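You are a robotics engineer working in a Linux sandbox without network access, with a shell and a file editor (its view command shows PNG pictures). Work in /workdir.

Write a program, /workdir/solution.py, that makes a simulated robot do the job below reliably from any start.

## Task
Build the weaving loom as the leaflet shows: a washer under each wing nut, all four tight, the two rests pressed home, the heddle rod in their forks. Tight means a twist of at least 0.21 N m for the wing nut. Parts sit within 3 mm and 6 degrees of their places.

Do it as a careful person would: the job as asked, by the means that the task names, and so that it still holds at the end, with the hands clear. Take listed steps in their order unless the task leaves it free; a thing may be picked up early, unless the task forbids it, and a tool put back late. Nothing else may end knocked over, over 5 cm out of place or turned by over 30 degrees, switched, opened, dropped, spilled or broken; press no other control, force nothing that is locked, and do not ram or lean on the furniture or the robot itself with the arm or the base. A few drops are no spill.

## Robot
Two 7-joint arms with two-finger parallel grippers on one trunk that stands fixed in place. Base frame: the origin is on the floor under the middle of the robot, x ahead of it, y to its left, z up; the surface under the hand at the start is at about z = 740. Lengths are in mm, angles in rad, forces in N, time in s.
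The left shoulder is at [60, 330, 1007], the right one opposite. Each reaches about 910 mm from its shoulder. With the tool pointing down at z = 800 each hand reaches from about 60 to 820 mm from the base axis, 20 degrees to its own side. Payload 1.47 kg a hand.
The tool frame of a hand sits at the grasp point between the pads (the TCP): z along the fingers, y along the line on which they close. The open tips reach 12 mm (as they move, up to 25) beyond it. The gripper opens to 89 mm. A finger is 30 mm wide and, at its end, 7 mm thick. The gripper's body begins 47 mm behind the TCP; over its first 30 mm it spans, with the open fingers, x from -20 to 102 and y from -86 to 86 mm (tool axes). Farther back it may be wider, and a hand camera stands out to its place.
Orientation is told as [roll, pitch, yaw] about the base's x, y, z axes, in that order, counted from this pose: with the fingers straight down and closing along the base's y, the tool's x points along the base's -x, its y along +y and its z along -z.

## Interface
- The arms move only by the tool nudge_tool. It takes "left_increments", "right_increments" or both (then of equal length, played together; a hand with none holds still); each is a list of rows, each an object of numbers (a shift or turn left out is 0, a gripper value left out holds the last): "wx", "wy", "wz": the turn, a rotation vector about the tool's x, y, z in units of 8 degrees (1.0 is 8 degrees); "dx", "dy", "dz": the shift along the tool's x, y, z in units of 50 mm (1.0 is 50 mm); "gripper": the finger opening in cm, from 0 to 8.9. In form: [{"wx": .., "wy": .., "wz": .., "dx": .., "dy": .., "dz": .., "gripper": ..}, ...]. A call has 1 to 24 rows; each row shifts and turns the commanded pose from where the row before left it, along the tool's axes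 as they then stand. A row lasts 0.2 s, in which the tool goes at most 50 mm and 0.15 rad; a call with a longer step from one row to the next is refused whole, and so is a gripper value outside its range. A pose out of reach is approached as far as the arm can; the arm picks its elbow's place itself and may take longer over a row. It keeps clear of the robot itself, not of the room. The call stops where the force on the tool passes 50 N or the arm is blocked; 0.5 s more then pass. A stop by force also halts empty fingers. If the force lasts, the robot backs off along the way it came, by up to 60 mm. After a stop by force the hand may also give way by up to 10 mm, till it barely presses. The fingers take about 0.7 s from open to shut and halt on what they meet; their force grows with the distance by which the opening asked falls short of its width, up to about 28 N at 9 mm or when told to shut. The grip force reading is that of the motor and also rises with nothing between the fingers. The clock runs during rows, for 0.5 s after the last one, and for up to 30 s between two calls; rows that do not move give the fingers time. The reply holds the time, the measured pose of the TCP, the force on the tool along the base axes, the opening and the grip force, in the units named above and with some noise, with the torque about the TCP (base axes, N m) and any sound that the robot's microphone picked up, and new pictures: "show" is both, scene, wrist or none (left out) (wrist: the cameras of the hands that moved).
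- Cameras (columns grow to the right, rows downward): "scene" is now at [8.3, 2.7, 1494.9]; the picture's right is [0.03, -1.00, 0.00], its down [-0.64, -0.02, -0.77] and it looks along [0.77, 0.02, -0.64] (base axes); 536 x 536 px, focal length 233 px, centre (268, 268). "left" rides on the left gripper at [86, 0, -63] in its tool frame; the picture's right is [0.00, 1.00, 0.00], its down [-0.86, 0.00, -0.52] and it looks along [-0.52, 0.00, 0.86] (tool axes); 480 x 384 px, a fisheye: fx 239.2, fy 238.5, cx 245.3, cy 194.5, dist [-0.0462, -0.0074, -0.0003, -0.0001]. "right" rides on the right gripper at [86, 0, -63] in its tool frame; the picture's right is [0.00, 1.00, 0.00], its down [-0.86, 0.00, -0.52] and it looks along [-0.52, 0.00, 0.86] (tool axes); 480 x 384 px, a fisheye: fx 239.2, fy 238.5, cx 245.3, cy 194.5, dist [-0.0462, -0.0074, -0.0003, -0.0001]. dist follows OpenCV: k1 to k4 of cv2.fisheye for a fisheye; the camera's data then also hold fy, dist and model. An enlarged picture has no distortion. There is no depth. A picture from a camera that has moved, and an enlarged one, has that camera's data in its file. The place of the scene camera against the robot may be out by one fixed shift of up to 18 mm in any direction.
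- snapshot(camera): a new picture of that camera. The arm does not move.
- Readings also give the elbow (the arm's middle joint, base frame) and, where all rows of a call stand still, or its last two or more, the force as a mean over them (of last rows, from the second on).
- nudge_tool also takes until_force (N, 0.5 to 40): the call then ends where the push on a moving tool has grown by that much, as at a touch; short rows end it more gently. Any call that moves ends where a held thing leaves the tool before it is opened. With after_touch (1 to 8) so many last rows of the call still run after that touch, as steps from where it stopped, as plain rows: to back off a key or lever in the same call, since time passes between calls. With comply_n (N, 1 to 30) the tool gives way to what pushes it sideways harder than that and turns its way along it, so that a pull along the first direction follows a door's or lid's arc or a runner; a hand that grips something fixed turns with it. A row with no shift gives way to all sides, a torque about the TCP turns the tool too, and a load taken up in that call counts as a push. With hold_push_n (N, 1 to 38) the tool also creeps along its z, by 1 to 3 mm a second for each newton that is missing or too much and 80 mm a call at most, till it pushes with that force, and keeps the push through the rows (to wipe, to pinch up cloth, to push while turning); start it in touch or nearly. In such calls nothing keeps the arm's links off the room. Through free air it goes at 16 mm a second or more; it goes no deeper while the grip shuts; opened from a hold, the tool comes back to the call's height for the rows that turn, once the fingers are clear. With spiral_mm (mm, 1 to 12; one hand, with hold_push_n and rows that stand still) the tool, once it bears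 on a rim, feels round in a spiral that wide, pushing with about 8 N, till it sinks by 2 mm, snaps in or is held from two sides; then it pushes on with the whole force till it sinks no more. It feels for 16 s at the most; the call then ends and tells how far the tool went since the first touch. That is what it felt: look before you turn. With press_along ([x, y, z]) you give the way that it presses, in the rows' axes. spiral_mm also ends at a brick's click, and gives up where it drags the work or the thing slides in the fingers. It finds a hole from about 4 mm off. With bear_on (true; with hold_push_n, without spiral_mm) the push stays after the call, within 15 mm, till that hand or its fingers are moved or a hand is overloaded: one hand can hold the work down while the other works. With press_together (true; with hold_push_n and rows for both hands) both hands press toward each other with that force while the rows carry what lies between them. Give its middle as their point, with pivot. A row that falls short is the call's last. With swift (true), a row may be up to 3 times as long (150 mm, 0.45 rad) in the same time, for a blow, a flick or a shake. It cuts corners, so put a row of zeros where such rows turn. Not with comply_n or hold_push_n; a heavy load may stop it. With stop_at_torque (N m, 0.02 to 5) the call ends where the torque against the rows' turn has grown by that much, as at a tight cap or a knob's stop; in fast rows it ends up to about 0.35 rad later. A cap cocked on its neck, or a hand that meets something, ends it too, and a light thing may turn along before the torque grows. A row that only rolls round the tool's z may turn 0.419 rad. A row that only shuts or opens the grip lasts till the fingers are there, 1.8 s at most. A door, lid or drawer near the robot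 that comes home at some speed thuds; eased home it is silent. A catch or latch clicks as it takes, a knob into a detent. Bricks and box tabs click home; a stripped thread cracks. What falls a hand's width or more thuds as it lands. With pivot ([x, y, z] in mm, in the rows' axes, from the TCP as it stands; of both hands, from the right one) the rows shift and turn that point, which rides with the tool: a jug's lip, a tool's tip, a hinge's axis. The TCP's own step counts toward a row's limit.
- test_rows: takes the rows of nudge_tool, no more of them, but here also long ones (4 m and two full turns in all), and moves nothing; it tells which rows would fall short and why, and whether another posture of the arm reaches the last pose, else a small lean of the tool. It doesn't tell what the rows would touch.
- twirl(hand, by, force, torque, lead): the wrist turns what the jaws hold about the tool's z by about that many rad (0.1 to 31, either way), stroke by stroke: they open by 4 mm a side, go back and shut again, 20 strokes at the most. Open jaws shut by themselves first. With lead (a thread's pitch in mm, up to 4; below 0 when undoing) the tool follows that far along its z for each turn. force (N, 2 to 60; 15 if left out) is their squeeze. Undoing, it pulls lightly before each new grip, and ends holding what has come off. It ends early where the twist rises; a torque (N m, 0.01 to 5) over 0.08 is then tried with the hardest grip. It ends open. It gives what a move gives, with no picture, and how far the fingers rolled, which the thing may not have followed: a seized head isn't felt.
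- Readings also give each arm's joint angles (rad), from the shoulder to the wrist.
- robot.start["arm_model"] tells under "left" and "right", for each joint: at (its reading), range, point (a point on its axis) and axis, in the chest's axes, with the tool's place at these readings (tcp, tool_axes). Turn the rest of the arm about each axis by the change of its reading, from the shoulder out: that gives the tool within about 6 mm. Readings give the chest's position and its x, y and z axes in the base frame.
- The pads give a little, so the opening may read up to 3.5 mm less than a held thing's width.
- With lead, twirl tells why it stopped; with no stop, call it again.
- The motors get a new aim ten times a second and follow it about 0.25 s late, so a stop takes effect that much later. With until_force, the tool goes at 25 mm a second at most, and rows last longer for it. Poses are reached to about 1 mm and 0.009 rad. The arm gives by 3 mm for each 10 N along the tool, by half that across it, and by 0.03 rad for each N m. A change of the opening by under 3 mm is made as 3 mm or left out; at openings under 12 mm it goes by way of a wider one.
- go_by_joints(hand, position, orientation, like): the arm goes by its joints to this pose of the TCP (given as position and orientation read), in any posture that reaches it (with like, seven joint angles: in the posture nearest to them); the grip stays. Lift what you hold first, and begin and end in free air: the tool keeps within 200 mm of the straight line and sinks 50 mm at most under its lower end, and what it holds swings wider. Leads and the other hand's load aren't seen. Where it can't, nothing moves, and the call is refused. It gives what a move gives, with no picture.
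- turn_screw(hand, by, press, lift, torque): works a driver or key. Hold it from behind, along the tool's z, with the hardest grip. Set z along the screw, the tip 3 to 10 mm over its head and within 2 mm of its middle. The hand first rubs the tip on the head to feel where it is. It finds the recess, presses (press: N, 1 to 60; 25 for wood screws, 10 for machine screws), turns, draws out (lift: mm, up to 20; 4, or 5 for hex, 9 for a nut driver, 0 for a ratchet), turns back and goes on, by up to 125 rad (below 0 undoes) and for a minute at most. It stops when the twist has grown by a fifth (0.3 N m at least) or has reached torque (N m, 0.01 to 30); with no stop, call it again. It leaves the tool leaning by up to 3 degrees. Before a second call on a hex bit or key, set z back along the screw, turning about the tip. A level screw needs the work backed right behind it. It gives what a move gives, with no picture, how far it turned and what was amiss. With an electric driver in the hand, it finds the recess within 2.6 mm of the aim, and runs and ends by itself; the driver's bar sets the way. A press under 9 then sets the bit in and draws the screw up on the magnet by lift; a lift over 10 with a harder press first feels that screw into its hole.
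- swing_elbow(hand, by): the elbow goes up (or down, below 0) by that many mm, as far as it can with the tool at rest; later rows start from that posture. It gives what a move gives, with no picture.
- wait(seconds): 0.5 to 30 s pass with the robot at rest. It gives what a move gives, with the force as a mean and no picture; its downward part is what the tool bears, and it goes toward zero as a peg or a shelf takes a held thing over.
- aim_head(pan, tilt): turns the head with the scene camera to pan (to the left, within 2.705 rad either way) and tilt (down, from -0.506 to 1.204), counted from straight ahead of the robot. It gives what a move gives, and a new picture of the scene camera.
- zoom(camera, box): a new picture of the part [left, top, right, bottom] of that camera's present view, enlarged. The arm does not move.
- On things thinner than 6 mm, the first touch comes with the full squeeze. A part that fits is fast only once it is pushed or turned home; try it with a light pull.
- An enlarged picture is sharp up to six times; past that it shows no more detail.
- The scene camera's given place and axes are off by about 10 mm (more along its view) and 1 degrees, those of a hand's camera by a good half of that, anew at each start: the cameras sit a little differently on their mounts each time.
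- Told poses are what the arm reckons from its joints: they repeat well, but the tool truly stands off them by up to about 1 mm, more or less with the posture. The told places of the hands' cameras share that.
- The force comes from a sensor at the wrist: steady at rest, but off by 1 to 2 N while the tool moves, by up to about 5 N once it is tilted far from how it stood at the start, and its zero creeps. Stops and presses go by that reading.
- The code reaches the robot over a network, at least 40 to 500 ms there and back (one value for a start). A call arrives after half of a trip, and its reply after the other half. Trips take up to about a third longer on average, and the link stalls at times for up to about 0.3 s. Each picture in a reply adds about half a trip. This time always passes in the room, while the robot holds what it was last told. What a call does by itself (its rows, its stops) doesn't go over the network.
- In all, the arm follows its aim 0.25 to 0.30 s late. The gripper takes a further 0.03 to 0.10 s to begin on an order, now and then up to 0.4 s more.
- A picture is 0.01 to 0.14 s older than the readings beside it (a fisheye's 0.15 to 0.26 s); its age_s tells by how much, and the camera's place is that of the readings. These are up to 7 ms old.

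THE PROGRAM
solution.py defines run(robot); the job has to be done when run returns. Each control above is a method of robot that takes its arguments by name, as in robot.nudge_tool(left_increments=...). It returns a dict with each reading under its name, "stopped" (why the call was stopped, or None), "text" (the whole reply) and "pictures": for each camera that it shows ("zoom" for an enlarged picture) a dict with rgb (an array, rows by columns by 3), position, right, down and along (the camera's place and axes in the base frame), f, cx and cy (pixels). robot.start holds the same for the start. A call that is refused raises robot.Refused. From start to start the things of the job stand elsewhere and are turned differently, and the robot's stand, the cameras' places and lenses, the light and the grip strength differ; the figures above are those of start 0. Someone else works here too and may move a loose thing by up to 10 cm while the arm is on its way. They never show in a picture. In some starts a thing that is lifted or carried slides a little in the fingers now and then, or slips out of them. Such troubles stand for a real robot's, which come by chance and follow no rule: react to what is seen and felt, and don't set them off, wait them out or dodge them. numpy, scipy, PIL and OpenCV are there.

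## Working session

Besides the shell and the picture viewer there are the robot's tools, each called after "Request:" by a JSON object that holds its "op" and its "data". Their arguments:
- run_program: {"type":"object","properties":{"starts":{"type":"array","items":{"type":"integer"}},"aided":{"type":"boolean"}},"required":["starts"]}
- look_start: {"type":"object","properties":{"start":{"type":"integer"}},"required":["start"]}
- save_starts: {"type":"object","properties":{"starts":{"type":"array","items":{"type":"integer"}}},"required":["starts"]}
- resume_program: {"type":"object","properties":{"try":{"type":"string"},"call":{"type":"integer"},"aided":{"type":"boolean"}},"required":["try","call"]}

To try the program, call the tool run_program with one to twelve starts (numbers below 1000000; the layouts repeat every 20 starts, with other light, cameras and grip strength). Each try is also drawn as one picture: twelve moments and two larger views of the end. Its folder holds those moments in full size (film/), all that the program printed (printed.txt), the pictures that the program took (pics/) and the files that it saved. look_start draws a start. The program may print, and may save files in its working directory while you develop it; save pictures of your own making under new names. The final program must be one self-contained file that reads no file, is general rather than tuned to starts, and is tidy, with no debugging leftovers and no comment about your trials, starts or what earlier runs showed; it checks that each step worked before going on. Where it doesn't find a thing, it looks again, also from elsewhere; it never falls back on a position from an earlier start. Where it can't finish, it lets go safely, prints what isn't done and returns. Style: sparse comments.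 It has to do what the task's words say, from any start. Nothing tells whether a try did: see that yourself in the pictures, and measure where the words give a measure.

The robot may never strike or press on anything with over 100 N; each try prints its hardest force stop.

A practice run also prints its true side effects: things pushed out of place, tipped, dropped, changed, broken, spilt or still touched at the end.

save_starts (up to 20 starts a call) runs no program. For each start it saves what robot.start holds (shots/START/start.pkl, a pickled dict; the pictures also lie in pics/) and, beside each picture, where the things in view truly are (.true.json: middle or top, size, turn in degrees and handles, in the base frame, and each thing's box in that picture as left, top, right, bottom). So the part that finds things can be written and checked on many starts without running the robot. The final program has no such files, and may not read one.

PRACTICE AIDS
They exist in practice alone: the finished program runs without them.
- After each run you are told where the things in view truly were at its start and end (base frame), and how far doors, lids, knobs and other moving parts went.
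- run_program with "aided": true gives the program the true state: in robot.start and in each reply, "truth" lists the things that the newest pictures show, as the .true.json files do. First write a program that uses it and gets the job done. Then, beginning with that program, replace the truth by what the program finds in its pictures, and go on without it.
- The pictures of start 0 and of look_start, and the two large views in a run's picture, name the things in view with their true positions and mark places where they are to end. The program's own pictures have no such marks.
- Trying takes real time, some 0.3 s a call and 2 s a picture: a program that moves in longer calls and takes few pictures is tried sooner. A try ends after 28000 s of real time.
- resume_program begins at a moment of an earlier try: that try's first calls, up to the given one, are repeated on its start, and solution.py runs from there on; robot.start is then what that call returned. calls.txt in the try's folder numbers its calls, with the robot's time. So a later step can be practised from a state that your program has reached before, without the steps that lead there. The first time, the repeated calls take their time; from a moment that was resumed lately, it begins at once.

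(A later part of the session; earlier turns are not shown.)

```bash
cd /workdir && cat geom.py parts.py
```

```text
from copy import copy
import numpy as np
import cv2
from scipy.spatial import ConvexHull
from scipy.spatial.transform import Rotation as Rot

X, Y, UP = np.eye(3)


class Trouble(Exception):
    pass


class Lost(Trouble):
    pass


class Refusal(Trouble):
    pass


def unit(v):
    v = np.asarray(v, float)
    return v / (np.linalg.norm(v, axis=-1, keepdims=True) + 1e-12)


def turn(vec):
    return Rot.from_rotvec(vec).as_matrix()


def rz(a):
    return turn([0, 0, a])


def yaw_of(T):
    return np.arctan2(T[1, 0], T[0, 0])


def heading(along):
    """Level axes with x that way."""
    return rz(np.arctan2(along[1], along[0]))


def angle_of(R):
    return np.arccos(np.clip((np.trace(R) - 1) / 2, -1, 1))


def frame(R=None, p=(0, 0, 0)):
    T = np.eye(4)
    if R is not None:
        T[:3, :3] = R
    T[:3, 3] = p
    return T


def shifted(T, by):
    return frame(T[:3, :3], T[:3, 3] + by)


def inv(T):
    return frame(T[:3, :3].T, -T[:3, :3].T @ T[:3, 3])


def apply(T, P):
    return np.asarray(P, float) @ T[:3, :3].T + T[:3, 3]


def wrap(a, period=2 * np.pi):
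    return (a + period / 2) % period - period / 2


def box(x, y, z):
    return np.array([[a, b, c] for a in x for b in y for c in z], float)


def ring(r, z, x=0.0, y=0.0, n=32):
    a = np.arange(n) * 2 * np.pi / n
    return np.stack([x + r * np.cos(a), y + r * np.sin(a), np.full(n, float(z))], 1)


def lathe(profile, x=0.0, y=0.0, n=32):
    return np.vstack([ring(r, z, x, y, n) for r, z in profile])


def prism(outline_xz, half_y):
    return np.array([[x, s * half_y, z] for x, z in outline_xz for s in (-1, 1)], float)


class Shape:
    """A union of convex parts, with the rims of its holes as extra edges."""

    def __init__(self, parts, rims=(), tint=None, only=None):
        self.tint, self.only = tint, only
        self.parts = [np.asarray(p, float) for p in parts]
        self.planes, edges, n1, n2, owner = [], [], [], [], []
        first = 0
        for k, p in enumerate(self.parts):
            hull = ConvexHull(p)
            eq = hull.equations
            self.planes.append(eq[np.unique(eq.round(5), axis=0, return_index=True)[1]])
            for f, (tri, near) in enumerate(zip(hull.simplices, hull.neighbors)):
                for c, g in enumerate(near):
                    if g > f and eq[f, :3] @ eq[g, :3] < 0.9999:
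                        edges.append(first + np.delete(tri, c))
                        n1.append(eq[f, :3]), n2.append(eq[g, :3]), owner.append(k)
            first += len(p)
        for pts, normal in rims:
            for i in range(len(pts)):
                edges.append([first + i, first + (i + 1) % len(pts)])
                n1.append(normal), n2.append(normal), owner.append(-1)
            first += len(pts)
        self.V = np.vstack(self.parts + [pts for pts, _ in rims])
        self.E, self.owner = np.array(edges), np.array(owner)
        self.n1, self.n2 = np.array(n1, float), np.array(n2, float)
        self.sharp = ((self.n1 * self.n2).sum(1) < 0.8) | (self.owner < 0)
        self.centres = np.array([p.mean(0) for p in self.parts] + [np.zeros(3)])

    def blocks(self, eye, P, reach=1.0, grow=-0.03):
        """Which of the lines from eye to P, cut off at that share of their length, pass through it."""
        hit = np.zeros(len(P), bool)
        for eq in self.planes:
            start = eq[:, :3] @ eye + eq[:, 3] - grow
            rate = (P - eye) @ eq[:, :3].T
            t = -start / np.where(np.abs(rate) < 1e-9, 1e-9, rate)
            enter = np.where(rate < 0, t, 0).max(1)
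            leave = np.where(rate >= 0, t, reach).min(1)
            hit |= enter < np.minimum(leave, reach)
        return hit

    def surface(self, spacing):
        """Points on its sharp edges and over its faces."""
        rng, points = np.random.default_rng(0), [self.V]
        for a, b in self.V[self.E[self.sharp]]:
            points.append(np.linspace(a, b, int(np.linalg.norm(b - a) / spacing * 2) + 2))
        for part in self.parts:
            corners = part[ConvexHull(part).simplices]
            area = np.linalg.norm(np.cross(corners[:, 1] - corners[:, 0], corners[:, 2] - corners[:, 0]), axis=1) / 2
            faces = rng.choice(len(area), int(area.sum() / spacing ** 2), p=area / area.sum())
            points.append(np.einsum('ni,nij->nj', rng.dirichlet([1, 1, 1], len(faces)), corners[faces]))
        return np.vstack(points)

    def gap(self, P):
        """A lower bound on the distance of each point from it; below 0 inside."""
        return np.min([(P @ eq[:, :3].T + eq[:, 3]).max(1) for eq in self.planes], 0)


class View:
    """A picture with its camera; fix is the camera's true pose in its told frame."""

    def __init__(self, pic, fix=np.eye(4), cast=(0, 0)):
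        self.rgb, self.cast = np.asarray(pic['rgb']), cast
        axes = np.stack([pic['right'], pic['down'], pic['along']], 1)
        self.told = frame(Rot.from_matrix(axes).as_matrix(), pic['position'])
        self.T = self.told @ fix
        self.f = np.array([pic['f'], pic.get('fy', pic['f'])])
        self.c = np.array([pic['cx'], pic['cy']]) - 0.5
        self.k = np.asarray(pic['dist']) if pic.get('model') == 'fisheye' else None
        self.size = np.array(self.rgb.shape[1::-1])
        self.smooth = cv2.GaussianBlur(self.rgb.astype(np.float32), (0, 0), 0.8)
        self.hidden_by, self.margin = [], 1.5

    def behind(self, things):
        """The same view, told that these things may hide others."""
        view = copy(self)
        view.hidden_by = self.hidden_by + [(t.kind.shape, t.T) for t in things]
        return view

    def hues(self, uv):
        """Red over green and green over blue at these pixels, as logarithms, less those of the board."""
        return -np.diff(np.log(sample(self.smooth, uv) + 6), axis=-1) - self.cast

    def bend(self, t):
        return t * (1 + sum(k * t ** (2 * i + 2) for i, k in enumerate(self.k)))

    def pixels(self, Q):
        if self.k is None:
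            return self.c + self.f * Q[..., :2] / np.maximum(Q[..., 2:], 1e-3)
        r = np.linalg.norm(Q[..., :2], axis=-1, keepdims=True) + 1e-9
        return self.c + self.f * Q[..., :2] / r * self.bend(np.minimum(np.arctan2(r, Q[..., 2:]), 1.5))

    def project(self, P):
        return self.pixels(apply(inv(self.T), P))

    def rays(self, uv):
        q = (np.asarray(uv, float) - self.c) / self.f
        if self.k is not None:
            r = np.linalg.norm(q, axis=-1, keepdims=True) + 1e-9
            t = np.linspace(0, 1.5, 300)
            q = q / r * np.tan(np.interp(r, self.bend(t), t))
        return unit(np.concatenate([q, np.ones_like(q[..., :1])], -1)) @ self.T[:3, :3].T

    def on_plane(self, uv, z):
        d = self.rays(uv)
        return self.T[:3, 3] + d * (z - self.T[2, 3]) / np.minimum(d[..., 2:], -1e-3)

    def inside(self, uv, margin=2):
        return ((uv > margin) & (uv < self.size - 1 - margin)).all(-1)

    def sees(self, P):
        ok = self.inside(self.project(P))
        for shape, T in self.hidden_by:
            back = inv(T)
            ok &= ~shape.blocks(apply(back, self.T[:3, 3]), apply(back, P), grow=self.margin)
        return ok

    def scale(self, P):
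        """Pixels per mm at P."""
        q = apply(inv(self.T), P)
        return self.f[0] / (q[2] if self.k is None else np.linalg.norm(q))


def sample(image, uv):
    flat = uv.reshape(-1, 2).astype(np.float32)
    rows = np.zeros((-(-len(flat) // 1024) * 1024, 2), np.float32)
    rows[:len(flat)] = flat
    out = cv2.remap(image, rows.reshape(-1, 1024, 2), None, cv2.INTER_LINEAR, borderMode=cv2.BORDER_REPLICATE)
    return out.reshape(len(rows), -1)[:len(flat)].reshape(uv.shape[:-1] + image.shape[2:])


def edge_points(view, shape, T, step=5.0, creases=True):
    """Points on the edges of the shape that the view shows: edge, share along it, picture normal, on the outline."""
    eye = apply(inv(T), view.T[:3, 3])
    A, B = shape.V[shape.E[:, 0]], shape.V[shape.E[:, 1]]
    to_eye = unit(eye - A)
    f1, f2 = (shape.n1 * to_eye).sum(1), (shape.n2 * to_eye).sum(1)
    border = (f1 > 0) != (f2 > 0)
    crease = shape.sharp & (np.minimum(f1, f2) > 0.2) & ((shape.owner < 0) | creases)
    e = np.flatnonzero(border | crease)
    length = np.linalg.norm(view.project(apply(T, A[e])) - view.project(apply(T, B[e])), axis=1)
    count = np.minimum(length, 1500) / step
    marks = np.cumsum(count)
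    at = np.arange(0.5, marks[-1]) if len(e) else np.zeros(0)
    k = np.searchsorted(marks, at)
    e, t = e[k], 1 - (marks[k] - at) / count[k]
    P = A[e] + t[:, None] * (B[e] - A[e])
    raised = P + (shape.owner[e] < 0)[:, None] * shape.n1[e]
    keep = view.sees(apply(T, P)) & ~shape.blocks(eye, raised)
    e, t, P = e[keep], t[keep], P[keep]
    uv = view.project(apply(T, P))
    along = unit(view.project(apply(T, P + 0.1 * unit(B[e] - A[e]))) - uv)
    normal = np.stack([along[:, 1], -along[:, 0]], 1)
    outward = view.project(apply(T, P + 0.1 * unit(P - shape.centres[shape.owner[e]]))) - uv
    normal *= np.where((normal * outward).sum(1) < 0, -1, 1)[:, None]
    outline = border[e] & ~shape.blocks(eye, P, reach=3.0)
    keep = np.ones(len(P), bool) if shape.only is None else shape.only(P, outline)
    return e[keep], t[keep], P[keep], uv[keep], normal[keep], outline[keep]


def find_edges(view, uv, normal, outline, reach, tint=None):
    """The offset along each normal to the picture's edge, and that edge's weight."""
    s = np.arange(-reach - 1.5, reach + 1.51, 0.5)
    along = np.stack([-normal[:, 1], normal[:, 0]], 1)
    at = uv[:, None, None] + s[None, :, None, None] * normal[:, None, None] \
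        + np.array([-1.5, 0, 1.5])[None, None, :, None] * along[:, None, None]
    colour = sample(view.smooth, at).mean(2)
    slope = np.linalg.norm(colour[:, 2:] - colour[:, :-2], axis=2)
    score = slope / (colour[:, 1:-1].mean(2) + 40)
    if tint is not None:
        level = tint(colour)
        fall = np.pad(level[:, :-4] - level[:, 4:], ((0, 0), (1, 1)), 'edge')
        score = np.where(outline[:, None], score * np.clip(fall / 0.15, 0.02, 1), score)
    s = s[1:-1]
    peak = (slope[:, 1:-1] >= slope[:, :-2]) & (slope[:, 1:-1] > slope[:, 2:])
    best = (np.sqrt(score[:, 1:-1]) * peak * np.exp(-0.5 * (s[1:-1] / reach) ** 2)).argmax(1) + 1
    i = np.arange(len(uv))
    a, b, c = slope[i, best - 1], slope[i, best], slope[i, best + 1]
    shift = np.clip(0.25 * (a - c) / np.minimum(a - 2 * b + c, -1e-6), -0.5, 0.5)
    weight = np.clip((score[i, best] - 0.02) / 0.1, 0, 1) * peak[i, best - 1]
    return s[best] + shift, weight


def warm(c):
    return np.log((c[..., 0] + 8) / (c[..., 2] + 8))


def dark(c):
    return -np.log(c.mean(-1) + 8)


def nudged(T, x):
    """T shifted by x[:3] (mm) and turned about its own origin by x[3:6] (0.01 rad), both in the outer axes."""
    return frame(turn(np.asarray(x[3:6]) / 100) @ T[:3, :3], T[:3, 3] + x[:3])


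def fit(place, spread, reach, step=4.0, rounds=6, plain=False):
    """Fits x, which starts at 0 with that spread, so that the shapes of place(x) meet the pictures' edges.

    place(x) lists (view, shape, pose); a plain fit takes edges of any colour at last.
    Returns x and the share of the edges that were met.
    """
    spread = np.maximum(np.asarray(spread, float), 1e-4)
    x = np.zeros(len(spread))
    met = 0.0
    for done in np.minimum(np.arange(rounds) / max(rounds - 2, 1), 1):
        found, total = [], 0.0
        for k, (view, shape, T) in enumerate(place(x)):
            P, uv, normal, outline = edge_points(view, shape, T, step)[2:]
            if len(P) < 4:
                continue
            wide = np.clip(reach * view.scale(apply(T, P.mean(0))), 2, 70) ** (1 - done) * 2 ** done
            offset, weight = find_edges(view, uv, normal, outline, wide, None if plain and done > 0.6 else shape.tint)
            share = np.where(outline, 1.0, 0.5)
            found.append((k, P, uv + offset[:, None] * normal, normal, weight * share, np.full(len(P), wide / 4)))
            total += share.sum()
        if not found:
            return x, 0.0
        weight, width = (np.concatenate([f[i] for f in found]) for i in (4, 5))

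        def misses(x):
            items = place(x)
            return np.concatenate([((items[k][0].project(apply(items[k][2], P)) - at) * normal).sum(1)
                                   for k, P, at, normal, _, _ in found])

        r, x0 = misses(x), x.copy()
        J = np.stack([(misses(x + 1e-2 * e) - r) / 1e-2 for e in np.eye(len(x))], 1)
        for _ in range(6):
            now = r + J @ (x - x0)
            w = weight / (1 + (now / width) ** 2) / (3 * width) ** 2
            x = x - np.linalg.solve(J.T @ (w[:, None] * J) + np.diag(spread ** -2), J.T @ (w * now) + x / spread ** 2)
        met = (np.minimum(3 * weight, 1) * np.where(weight > 0, 1, 0) * (np.abs(r + J @ (x - x0)) < 1.3)).sum() / len(weight)
    return x, met


def refine(views, shape, T, spread, reach, **how):
    x, met = fit(lambda x: [(v, shape, nudged(T, x)) for v in views], spread, reach, **how)
    return nudged(T, x), met
from geom import *

TABLE_Z, BOARD_Z = 740.0, 749.0


def tip_depth(opening):
    """How far the finger tips reach beyond the TCP."""
    return np.sqrt(55 ** 2 - (opening / 2 - 8.94) ** 2) - 29.6


def finger_parts(opening):
    def plate(half, end, radius, y0, y1):
        arc = np.linspace(0, np.pi / 2, 5)
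        edge = [(s * (half - radius + radius * np.cos(t)), radius * (np.sin(t) - 1) - end) for s in (-1, 1) for t in arc]
        return np.array([[x, y, z] for x, z in edge + [(-half, -38.4), (half, -38.4)] for y in (y0, y1)])

    one = [plate(15.92, 0, 3.84, 2.05, 6.94), plate(14.47, 1.37, 2.26, 0, 2.05), plate(7.83, 7.93, 5.84, 6.94, 13.96)]
    return [(p + [0, opening / 2, tip_depth(opening)]) * [1, s, 1] for p in one for s in (1, -1)]


def finger_shape(opening):
    return Shape(finger_parts(opening), tint=dark, only=lambda P, outline: outline & (P[:, 2] > tip_depth(opening) - 32))


def hand_boxes(opening):
    """Boxes (x, y and z ranges, tool axes) that hold the hand."""
    half, tip = opening / 2, tip_depth(opening)
    boxes = [((-21, 38), (-48, 48), (-75, -47)), ((-38, 38), (-48, 48), (-150, -75)),
             ((-20, 20), (-46 - 0.45 * opening, 46 + 0.45 * opening), (-80, -42)),
             ((70, 104), (-17, 17), (-88, -47)), ((20, 86), (-8, 8), (-110, -62))]
    for s in (1, -1):
        for x, y, z in ((16, (half, half + 7), (tip - 39, tip)), (8, (half + 7, half + 14), (tip - 39, tip - 8)),
                        (16, (half, half + 24), (-50, tip - 38))):
            boxes.append(((-x, x), tuple(sorted(s * np.array(y))), z))
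    return np.array(boxes, float)


BOARD = Shape([box((-180, 180), (-440, 440), (-9, 0))], tint=lambda c: -warm(c))
STRIP_Y = -245.0
HOLDER_HOLES = np.array([(x + s, -385.0, 14) for x in (-105, 5) for s in (-12, 12)])
FIXTURES = Shape([box((x - 26, x + 26), (-399, -371), (0, 14)) for x in (-105, 5)]
                 + [box((-145, 85), (STRIP_Y - 4.75, STRIP_Y + 4.75), (0, 8))],
                 [(ring(3.6, z, x, y), UP) for x, y, z in HOLDER_HOLES], warm)

STUD_X, HOLE_X, PEG_X = 118.0, 92.0, 12.0
RAIL_H, BEAM_H, STUD_TOP, WASHER_H = 20.0, 16.0, 48.0, 1.6
ALONG_X = frame(turn([0, np.pi / 2, 0]))
WING = np.array([(5.2, 0.9), (12.1, 5.2), (15.9, 12.2), (14.5, 17.4), (9.9, 16.9), (5.0, 7.5)])
PRONG = np.array([(5.5, 22), (20, 22), (20, 38), (10, 38), (5.5, 33)])
NUT_TIP = 12.2

STUD = Shape([lathe([(3, RAIL_H - STUD_TOP), (3, -1), (2, 0)], n=20)], only=lambda P, outline: outline)
RAIL = Shape([box((-140, 140), (-16, 16), (0, RAIL_H))] + [STUD.V + [x, 0, STUD_TOP] for x in (-STUD_X, STUD_X)],
             [(ring(3.1, RAIL_H - 0.9, x), UP) for x in (-PEG_X, PEG_X)], warm)
BEAM = Shape([box((-110, 110), (-15, 15), (0, BEAM_H)), box((-55, 55), (-5.5, 5.5), (BEAM_H, 24))],
             [(ring(3.5, BEAM_H, x), UP) for x in (-HOLE_X, HOLE_X)], warm,
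             lambda P, outline: (P[:, 2] < BEAM_H + 0.1) & ((np.abs(P[:, 0]) > 60) | (np.abs(P[:, 1]) > 10)))
WASHER = Shape([lathe([(9.03, 0), (9.03, WASHER_H)], n=24)], [(ring(3.33, WASHER_H, n=24), UP)])
NUT = Shape([lathe([(7.2, 0), (6.05, 8)], n=28), prism(WING, 1.25), prism(WING * [-1, 1], 1.25)],
            [(ring(4.2, 0, n=24), -UP)], tint=warm)
REST = Shape([box((-20, 20), (-8, 8), (0, 23)), prism(PRONG, 8), prism(PRONG * [-1, 1], 8)]
             + [lathe([(2.2, -12), (2.9, -11), (2.9, 0)], x, n=16) for x in (-PEG_X, PEG_X)], tint=warm)
ROD = Shape([apply(ALONG_X, lathe([(r - 0.8, -h), (r, 0.8 - h), (r, h - 0.8), (r - 0.8, h)], n=24))
             for r, h in ((11, 82), (5, 107))], tint=warm)


def ramp(x, low, high):
    return np.clip((x - low) / (high - low), 0, 1)


def brass(h):
    return ramp(h[..., 1] - h[..., 0], 0.2, 0.42)


def light_wood(h):
    return ramp(h.sum(-1), 0.45, 0.65) * ramp(h[..., 1] - h[..., 0], 0, 0.06) * (1 - brass(h))


def dark_wood(h):
    return ramp(h[..., 0], 0.21, 0.32) * ramp(h[..., 0] - h[..., 1], -0.07, -0.01)


class Kind:
    def __init__(self, name, shape, colour, count, spacing):
        self.name, self.shape, self.colour, self.count = name, shape, colour, count
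        self.points = shape.surface(spacing)
        self.size = np.ptp(shape.V, axis=0)
        self.middle = shape.V.min(0) + self.size / 2
        self.radius = np.linalg.norm(shape.V - self.middle, axis=1).max()


rail = Kind('rail', RAIL, light_wood, 2, 4.5)
beam = Kind('beam', BEAM, dark_wood, 2, 4.5)
rod = Kind('heddle rod', ROD, dark_wood, 1, 4.0)
washer = Kind('washer', WASHER, None, 4, 2.5)
nut = Kind('wing nut', NUT, brass, 4, 2.0)
rest = Kind('rest', REST, light_wood, 2, 3.0)
holders = Kind('holders', FIXTURES, light_wood, 1, 3.0)


class Thing:
    def __init__(self, kind, T, built=False):
        self.kind, self.T, self.built = kind, T, built
        self.studied, self.slot = False, None

    @property
    def middle(self):
        return apply(self.T, self.kind.middle)

    @property
    def points(self):
        return apply(self.T, self.kind.points)

    def gap(self, P):
        return self.kind.shape.gap(apply(inv(self.T), np.reshape(P, (-1, 3))))
```

```bash
cd /workdir && cat hand.py
```

```text
from bench import *

DOWN = np.diag([-1.0, 1.0, -1.0])
LIKED = np.array([0.3, 0.4, 0.0, 1.3, 0.0, 0.9, 0.0])
SEEDS = [LIKED, LIKED + [0, 0, 0, 0.8, 1.5, 0, -2.2], LIKED + [0, 0, 0, 0.8, -1.5, 0, 2.2]]
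SWING_Z = BOARD_Z + 90


def pointing(yaw, pitch=0.0):
    """Tool axes: at yaw 0 the camera is on the far side; pitch leans the hand back from its camera."""
    return rz(yaw + np.pi) @ DOWN @ turn([0, pitch, 0])


def lifted(T, height):
    return shifted(T, height * UP)


class Arm:
    def __init__(self, model, chest):
        self.at, self.range = np.array(model['at']), np.array(model['range'])
        self.point, self.axis = np.array(model['point']) + chest, unit(model['axis'])
        self.tool = frame(Rot.from_matrix(np.transpose(model['tool_axes'])).as_matrix(), np.add(model['tcp'], chest))
        self.shoulder = self.point[0]
        self.wrist = apply(inv(self.tool), self.point[5])
        self.span = 648.9
        self.solved = {}

    def forward(self, q):
        T, points, axes = np.eye(4), [], []
        for R, p, a in zip(turn(self.axis * (q - self.at)[:, None]), self.point, self.axis):
            points.append(T[:3, :3] @ p + T[:3, 3]), axes.append(T[:3, :3] @ a)
            T = T @ frame(R, p - R @ p)
        return T @ self.tool, np.array(points), np.array(axes)

    def balls(self, q):
        """Centres and radii of balls that hold the forearm and the wrist."""
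        T, points, axes = self.forward(q)
        wrist, hinge, z = points[5], axes[5], T[:3, 2]
        back = axes[4] * np.sign(axes[4] @ (points[3] - wrist))
        top = T[:3, 3] + z * self.wrist[2]
        centres = [wrist - 15 * hinge, wrist + 55 * hinge, wrist + 90 * back + 45 * hinge, wrist + 180 * back + 15 * hinge,
                   wrist + 260 * back, top, top + 60 * z, top + 120 * z]
        return np.array(centres), np.array([48, 48, 55, 55, 55, 48, 45, 45.0])

    def slack(self, T):
        """How much farther the arm could stretch at this pose."""
        z = T[..., :3, 2]
        d = T[..., :3, 3] + z * self.wrist[2] - self.shoulder
        along = (d * z).sum(-1)
        return self.span - np.hypot(along, np.sqrt((d * d).sum(-1) - along ** 2) - np.hypot(*self.wrist[:2]))

    def solve(self, goal, q, liked=None, rounds=50):
        q = np.array(q, float)
        for i in range(rounds):
            T, points, axes = self.forward(q)
            e = np.r_[(goal[:3, 3] - T[:3, 3]) / 300, Rot.from_matrix(goal[:3, :3] @ T[:3, :3].T).as_rotvec()]
            settling = liked is not None and i < rounds // 2
            if not settling and np.linalg.norm(e) < 1e-3:
                return q
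            J = np.vstack([np.cross(axes, T[:3, 3] - points).T / 300, axes.T])
            back = J.T @ np.linalg.inv(J @ J.T + 5e-4 * np.eye(6))
            d = back @ e
            if settling:
                d += 0.3 * (np.eye(7) - back @ J) @ (liked - q)
            q = np.clip(q + d / max(1, np.abs(d).max() / 0.4), self.range[:, 0] + 0.05, self.range[:, 1] - 0.05)
        return None

    def comfortable(self, q):
        """Whether the joints have room, and the wrist and elbow stay clear of the table and the trunk."""
        elbow, wrist = self.forward(q)[1][[3, 5]]
        return (np.minimum(q - self.range[:, 0], self.range[:, 1] - q).min() > 0.2 and wrist[2] > TABLE_Z + 100
                and elbow[2] > TABLE_Z + 250 and np.hypot(*wrist[:2]) > 260 and wrist[0] > 150)

    def posture(self, goal):
        """Comfortable joint angles near the pose, or None."""
        key = tuple(np.r_[goal[:3, 3] / 20, goal[:3, 0] * 12, goal[:3, 2] * 12].round())
        if self.slack(goal) < 5:
            return None
        if key not in self.solved:
            found = (self.solve(goal, seed, LIKED) for seed in SEEDS)
            self.solved[key] = next((q for q in found if q is not None and self.comfortable(q)), None)
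        return self.solved[key]


class Hand:
    def __init__(self, robot, state, name):
        self.robot, self.state, self.name = robot, state, name
        self.side = 1 if name == 'left' else -1
        self.arm = Arm(state['arm_model'][name], state['chest position'])
        self.lens = View(state['pictures'][name])
        self.mount = inv(self.pose) @ self.lens.told
        self.fix, self.cast = np.eye(4), np.zeros(2)
        self.aim, self.rested = self.pose, True
        self.load, self.grasp = None, None

    def reading(self, what):
        return np.array(self.state[f'{self.name}_{what}'], float)

    @property
    def pose(self):
        return frame(Rot.from_euler('xyz', self.reading('orientation')).as_matrix() @ DOWN, self.reading('position'))

    @property
    def opening(self):
        return float(self.reading('gripper_width'))

    @property
    def joints(self):
        return self.reading('joint angles')

    def call(self, control, **args):
        """Tells why the move ended early, if it did."""
        try:
            reply = getattr(self.robot, control)(**args)
        except self.robot.Refused as refusal:
            self.aim = self.pose
            raise Refusal(str(refusal))
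        self.state.update(reply)
        off = inv(self.aim) @ self.pose
        give = np.linalg.norm(self.reading('wrist_force'))
        if reply['stopped'] or np.linalg.norm(off[:3, 3]) > 2.5 + 0.4 * give or angle_of(off[:3, :3]) > 0.025 + 0.002 * give:
            self.aim = self.pose
        self.rested = False
        if self.load:
            self.load.T = self.pose @ self.grasp
            if 'left the tool' in (reply['stopped'] or ''):
                name, self.load = self.load.kind.name, None
                raise Lost(f'a {name} has slipped out of the hand')
        return reply['stopped'] or ('the arm leant on something' if 'leant on' in reply['text'] else None)

    def way(self, start, goal, step):
        """Poses along a straight line, turning evenly."""
        spin = Rot.from_matrix(goal[:3, :3] @ start[:3, :3].T).as_rotvec()
        shift = goal[:3, 3] - start[:3, 3]
        n = int(np.ceil(max(np.linalg.norm(shift) / step, np.linalg.norm(spin) / 0.14, 1e-3)))
        return [frame(turn(spin * s) @ start[:3, :3], start[:3, 3] + shift * s) for s in np.arange(1, n + 1) / n]

    def follow(self, poses, pause=0, openings=None, **how):
        """Plays the poses, then that many still rows, with openings by row; tells why the hand stopped, if it did."""
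        poses = poses + poses[-1:] * pause
        for first in range(0, len(poses), 24):
            rows = []
            for i, T in enumerate(poses[first:first + 24], first):
                d = inv(self.aim) @ T
                values = np.r_[d[:3, 3] / 50, Rot.from_matrix(d[:3, :3]).as_rotvec() / np.radians(8)].round(6)
                rows.append({k: float(v) for k, v in zip(('dx', 'dy', 'dz', 'wx', 'wy', 'wz'), values) if v})
                if i in (openings or {}):
                    rows[-1]['gripper'] = float(np.clip(openings[i], 0, 89)) / 10
                rows[-1] = rows[-1] or {'dz': 0.0}
                self.aim = T
            stopped = self.call('nudge_tool', **{f'{self.name}_increments': rows}, **how)
            if stopped:
                return stopped
        self.rested = pause > 1
        return None

    def move(self, *goals, step=40.0, **how):
        poses = [self.aim]
        for goal in goals:
            poses += self.way(poses[-1], goal, step)
        return self.follow(poses[1:], **how)

    def shift(self, by, **how):
        return self.move(shifted(self.aim, by), **how)

    def rolled(self, angle, step=0.41):
        """The poses of a turn about the tool's own axis."""
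        n = int(np.ceil(abs(angle) / step + 1e-6))
        return [self.aim @ frame(rz(angle * s)) for s in np.arange(1, n + 1) / n]

    def wound(self, angle, step=0.41):
        """The poses that bring the last joint to that angle; it falls as a screw is tightened."""
        return self.rolled(self.joints[6] - angle, step)

    def settle(self, goal, within=0.35, lever=30.0):
        """Works off what the joints leave short of the pose."""
        for _ in range(4):
            off = goal[:3, :3] @ self.pose[:3, :3].T
            miss = goal[:3, 3] - self.pose[:3, 3]
            if max(np.linalg.norm(miss[:2]), abs(miss[2]) / 2, lever * angle_of(off)) < within:
                break
            self.move(frame(off @ self.aim[:3, :3], self.aim[:3, 3] + miss), pause=1)

    def grip(self, opening):
        stopped = self.follow([self.aim], openings={0: opening})
        self.rested = True
        return stopped

    def rest(self):
        if not self.rested:
            self.follow([self.aim])
            self.rested = True

    def above(self, T, height):
        """The pose so much higher, drawn in as far as the arm's reach asks."""
        T = lifted(T, height)
        while self.arm.slack(T) < 6:
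            T = shifted(T, 2 * unit((self.arm.shoulder - T[:3, 3]) * [1, 1, 0.2]))
        return T

    def outline(self):
        """The corners of the hand and its load, in tool axes."""
        corners = [box(*b) for b in hand_boxes(self.opening)]
        return np.vstack(corners + ([apply(self.grasp, self.load.kind.shape.V)] if self.load else []))

    def route(self, a, b, wall, depth=3):
        """Postures by which the joints go from a to b in nearly straight legs, high enough and short of the wall."""
        outline, path, low, far = self.outline(), [], [], []
        for q in np.linspace(a, b, 13):
            T, (centres, radii) = self.arm.forward(q)[0], self.arm.balls(q)
            swept = apply(T, outline)
            path.append(T)
            low.append(SWING_Z - min(swept[:, 2].min(), (centres[:, 2] - radii).min()))
            far.append(max(swept[:, 0].max(), (centres[:, 0] + radii).max()) - wall + 15)
        line = np.array(path)[:, :3, 3] - path[0][:3, 3]
        stray = np.linalg.norm(line - np.linspace(0, line[-1], 13), axis=1).max()
        if depth == 0 or (stray < 140 and max(low) < max(low[0], low[-1], 10) + 8 and max(far) < max(far[0], far[-1], -2) + 2
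                          and line[:, 2].min() > min(line[-1, 2], 0) - 30):
            return [b]
        middle = self.arm.solve(self.above(shifted(path[6], -max(max(far) + 10, 0) * X), max(max(low), 0)), (a + b) / 2)
        middle = (a + b) / 2 if middle is None else middle
        return self.route(a, middle, wall, depth - 1) + self.route(middle, b, wall, depth - 1)

    def swing(self, posture, wall):
        for q in self.route(self.joints, posture, wall):
            self.aim = T = self.arm.forward(q)[0]
            stopped = self.call('go_by_joints', hand=self.name, position=T[:3, 3].tolist(), like=q.tolist(),
                                orientation=Rot.from_matrix(T[:3, :3] @ DOWN).as_euler('xyz').tolist())
            self.aim = self.pose
            self.insist(stopped)

    def travel(self, goal, wall=np.inf, opening=None):
        """Goes up, over by the joints, and down to the pose, keeping on this side of the wall."""
        like = self.arm.posture(goal)
        if like is None:
            raise Trouble(f'the {self.name} hand cannot reach {goal[:3, 3].round()}')
        off = inv(self.aim) @ goal
        if np.linalg.norm(off[:3, 3]) > 50 or angle_of(off[:3, :3]) > 0.35 or np.abs(like - self.joints).max() > 0.5:
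            start, end = (self.above(T, max(SWING_Z - apply(T, self.outline())[:, 2].min(), 0)) for T in (self.aim, goal))
            if start[2, 3] > self.aim[2, 3] + 5:
                self.insist(self.move(start, step=30))
            exact = self.arm.solve(end, like)
            like = like if exact is None else exact
            try:
                self.swing(like, wall)
            except Refusal:
                self.insist(self.move(self.above(self.aim, 60)))
                self.swing(self.arm.posture(frame(pointing(0), [450, 300 * self.side, 960])), wall)
                self.swing(like, wall)
        self.insist(self.move(goal, step=30, pause=2, openings=None if opening is None else {0: opening}))

    def insist(self, stopped):
        if stopped:
            raise Trouble(f'the {self.name} hand was stopped: {stopped}')

    def view(self, picture):
        view = View(picture, self.fix, self.cast)
        view.tool = view.told @ inv(self.mount)
        body = [box(*b) for b in hand_boxes(self.opening)[[0, 2, 7, 10]]]
        view.hidden_by = [(Shape(finger_parts(self.opening) + body), view.tool)]
        view.margin = 0.3 if self.opening < 5 else 1.5
        return view

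    def zoom(self, left, top, right, bottom):
        self.rest()
        reply = self.robot.zoom(camera=self.name, box=[int(left), int(top), int(right), int(bottom)])
        return self.view(reply['pictures']['zoom'])

    def look(self, points, margin=8.0):
        """An enlarged picture that holds these points with a margin in mm."""
        self.rest()
        self.lens.T = self.pose @ self.mount @ self.fix
        points = np.reshape(points, (-1, 3))
        uv = self.lens.project(points)
        half = np.clip(np.ptp(uv, axis=0).max() / 2 + margin * self.lens.scale(points.mean(0)), 36, 150)
        centre = np.clip((uv.min(0) + uv.max(0)) / 2, half, self.lens.size - half)
        return self.zoom(*(centre - half), *(centre + half))

    def eye_pose(self, target, yaw, height):
        """The upright pose that has the camera so high over the target."""
        R = pointing(yaw)
        return frame(R, target + height * UP - R @ self.mount[:3, 3])

    def study_fingers(self):
        """Finds how the camera sits on its mount from the outlines of the fingers."""
        self.travel(frame(pointing(-self.side * 1.9, 0.85), [370, 400 * self.side, 890]))
        self.fingers = []
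        for opening, area in ((89, (120, 134, 370, 384)), (50, (150, 194, 340, 384)), (20, (160, 200, 330, 370))):
            self.grip(opening)
            view = self.zoom(*area)
            view.hidden_by = []
            self.fingers.append((view, finger_shape(self.opening)))
        tries = []
        for x, y in ((0, 0), (6, 0), (-6, 0), (0, 7), (0, -7)):
            tries.append(self.fit_mount(frame(p=[x, y, 0]), 9))
            if tries[-1][-1] > 0.9:
                break
        self.fix = self.fit_mount(max(tries, key=lambda found: found[-1])[0], 1)[0]

    def fit_mount(self, fix, reach, stands=(), board=np.eye(4)):
        """The camera's mount and the board's pose that best suit the fingers and these sets of views."""
        def place(x):
            to_told = inv(nudged(fix, x))
            items = [(v, shape, v.T @ to_told @ inv(self.mount)) for v, shape in self.fingers]
            for k, views in enumerate(stands):
                error = nudged(views[0].tool, x[9 + 6 * k:]) @ inv(views[0].tool)
                seen = to_told @ inv(views[0].told) @ error @ nudged(board, np.r_[x[6:8], 0, 0, 0, x[8]])
                items += [(v, shape, v.T @ seen) for v in views for shape in (BOARD, FIXTURES)]
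            return items

        x, met = fit(place, [8, 8, 8, 1, 1, 1, 8, 8, 2] + [0.5, 0.5, 0.7, 0.12, 0.12, 0.12] * len(stands), reach, rounds=7)
        return nudged(fix, x), nudged(board, np.r_[x[6:8], 0, 0, 0, x[8]]), met
```

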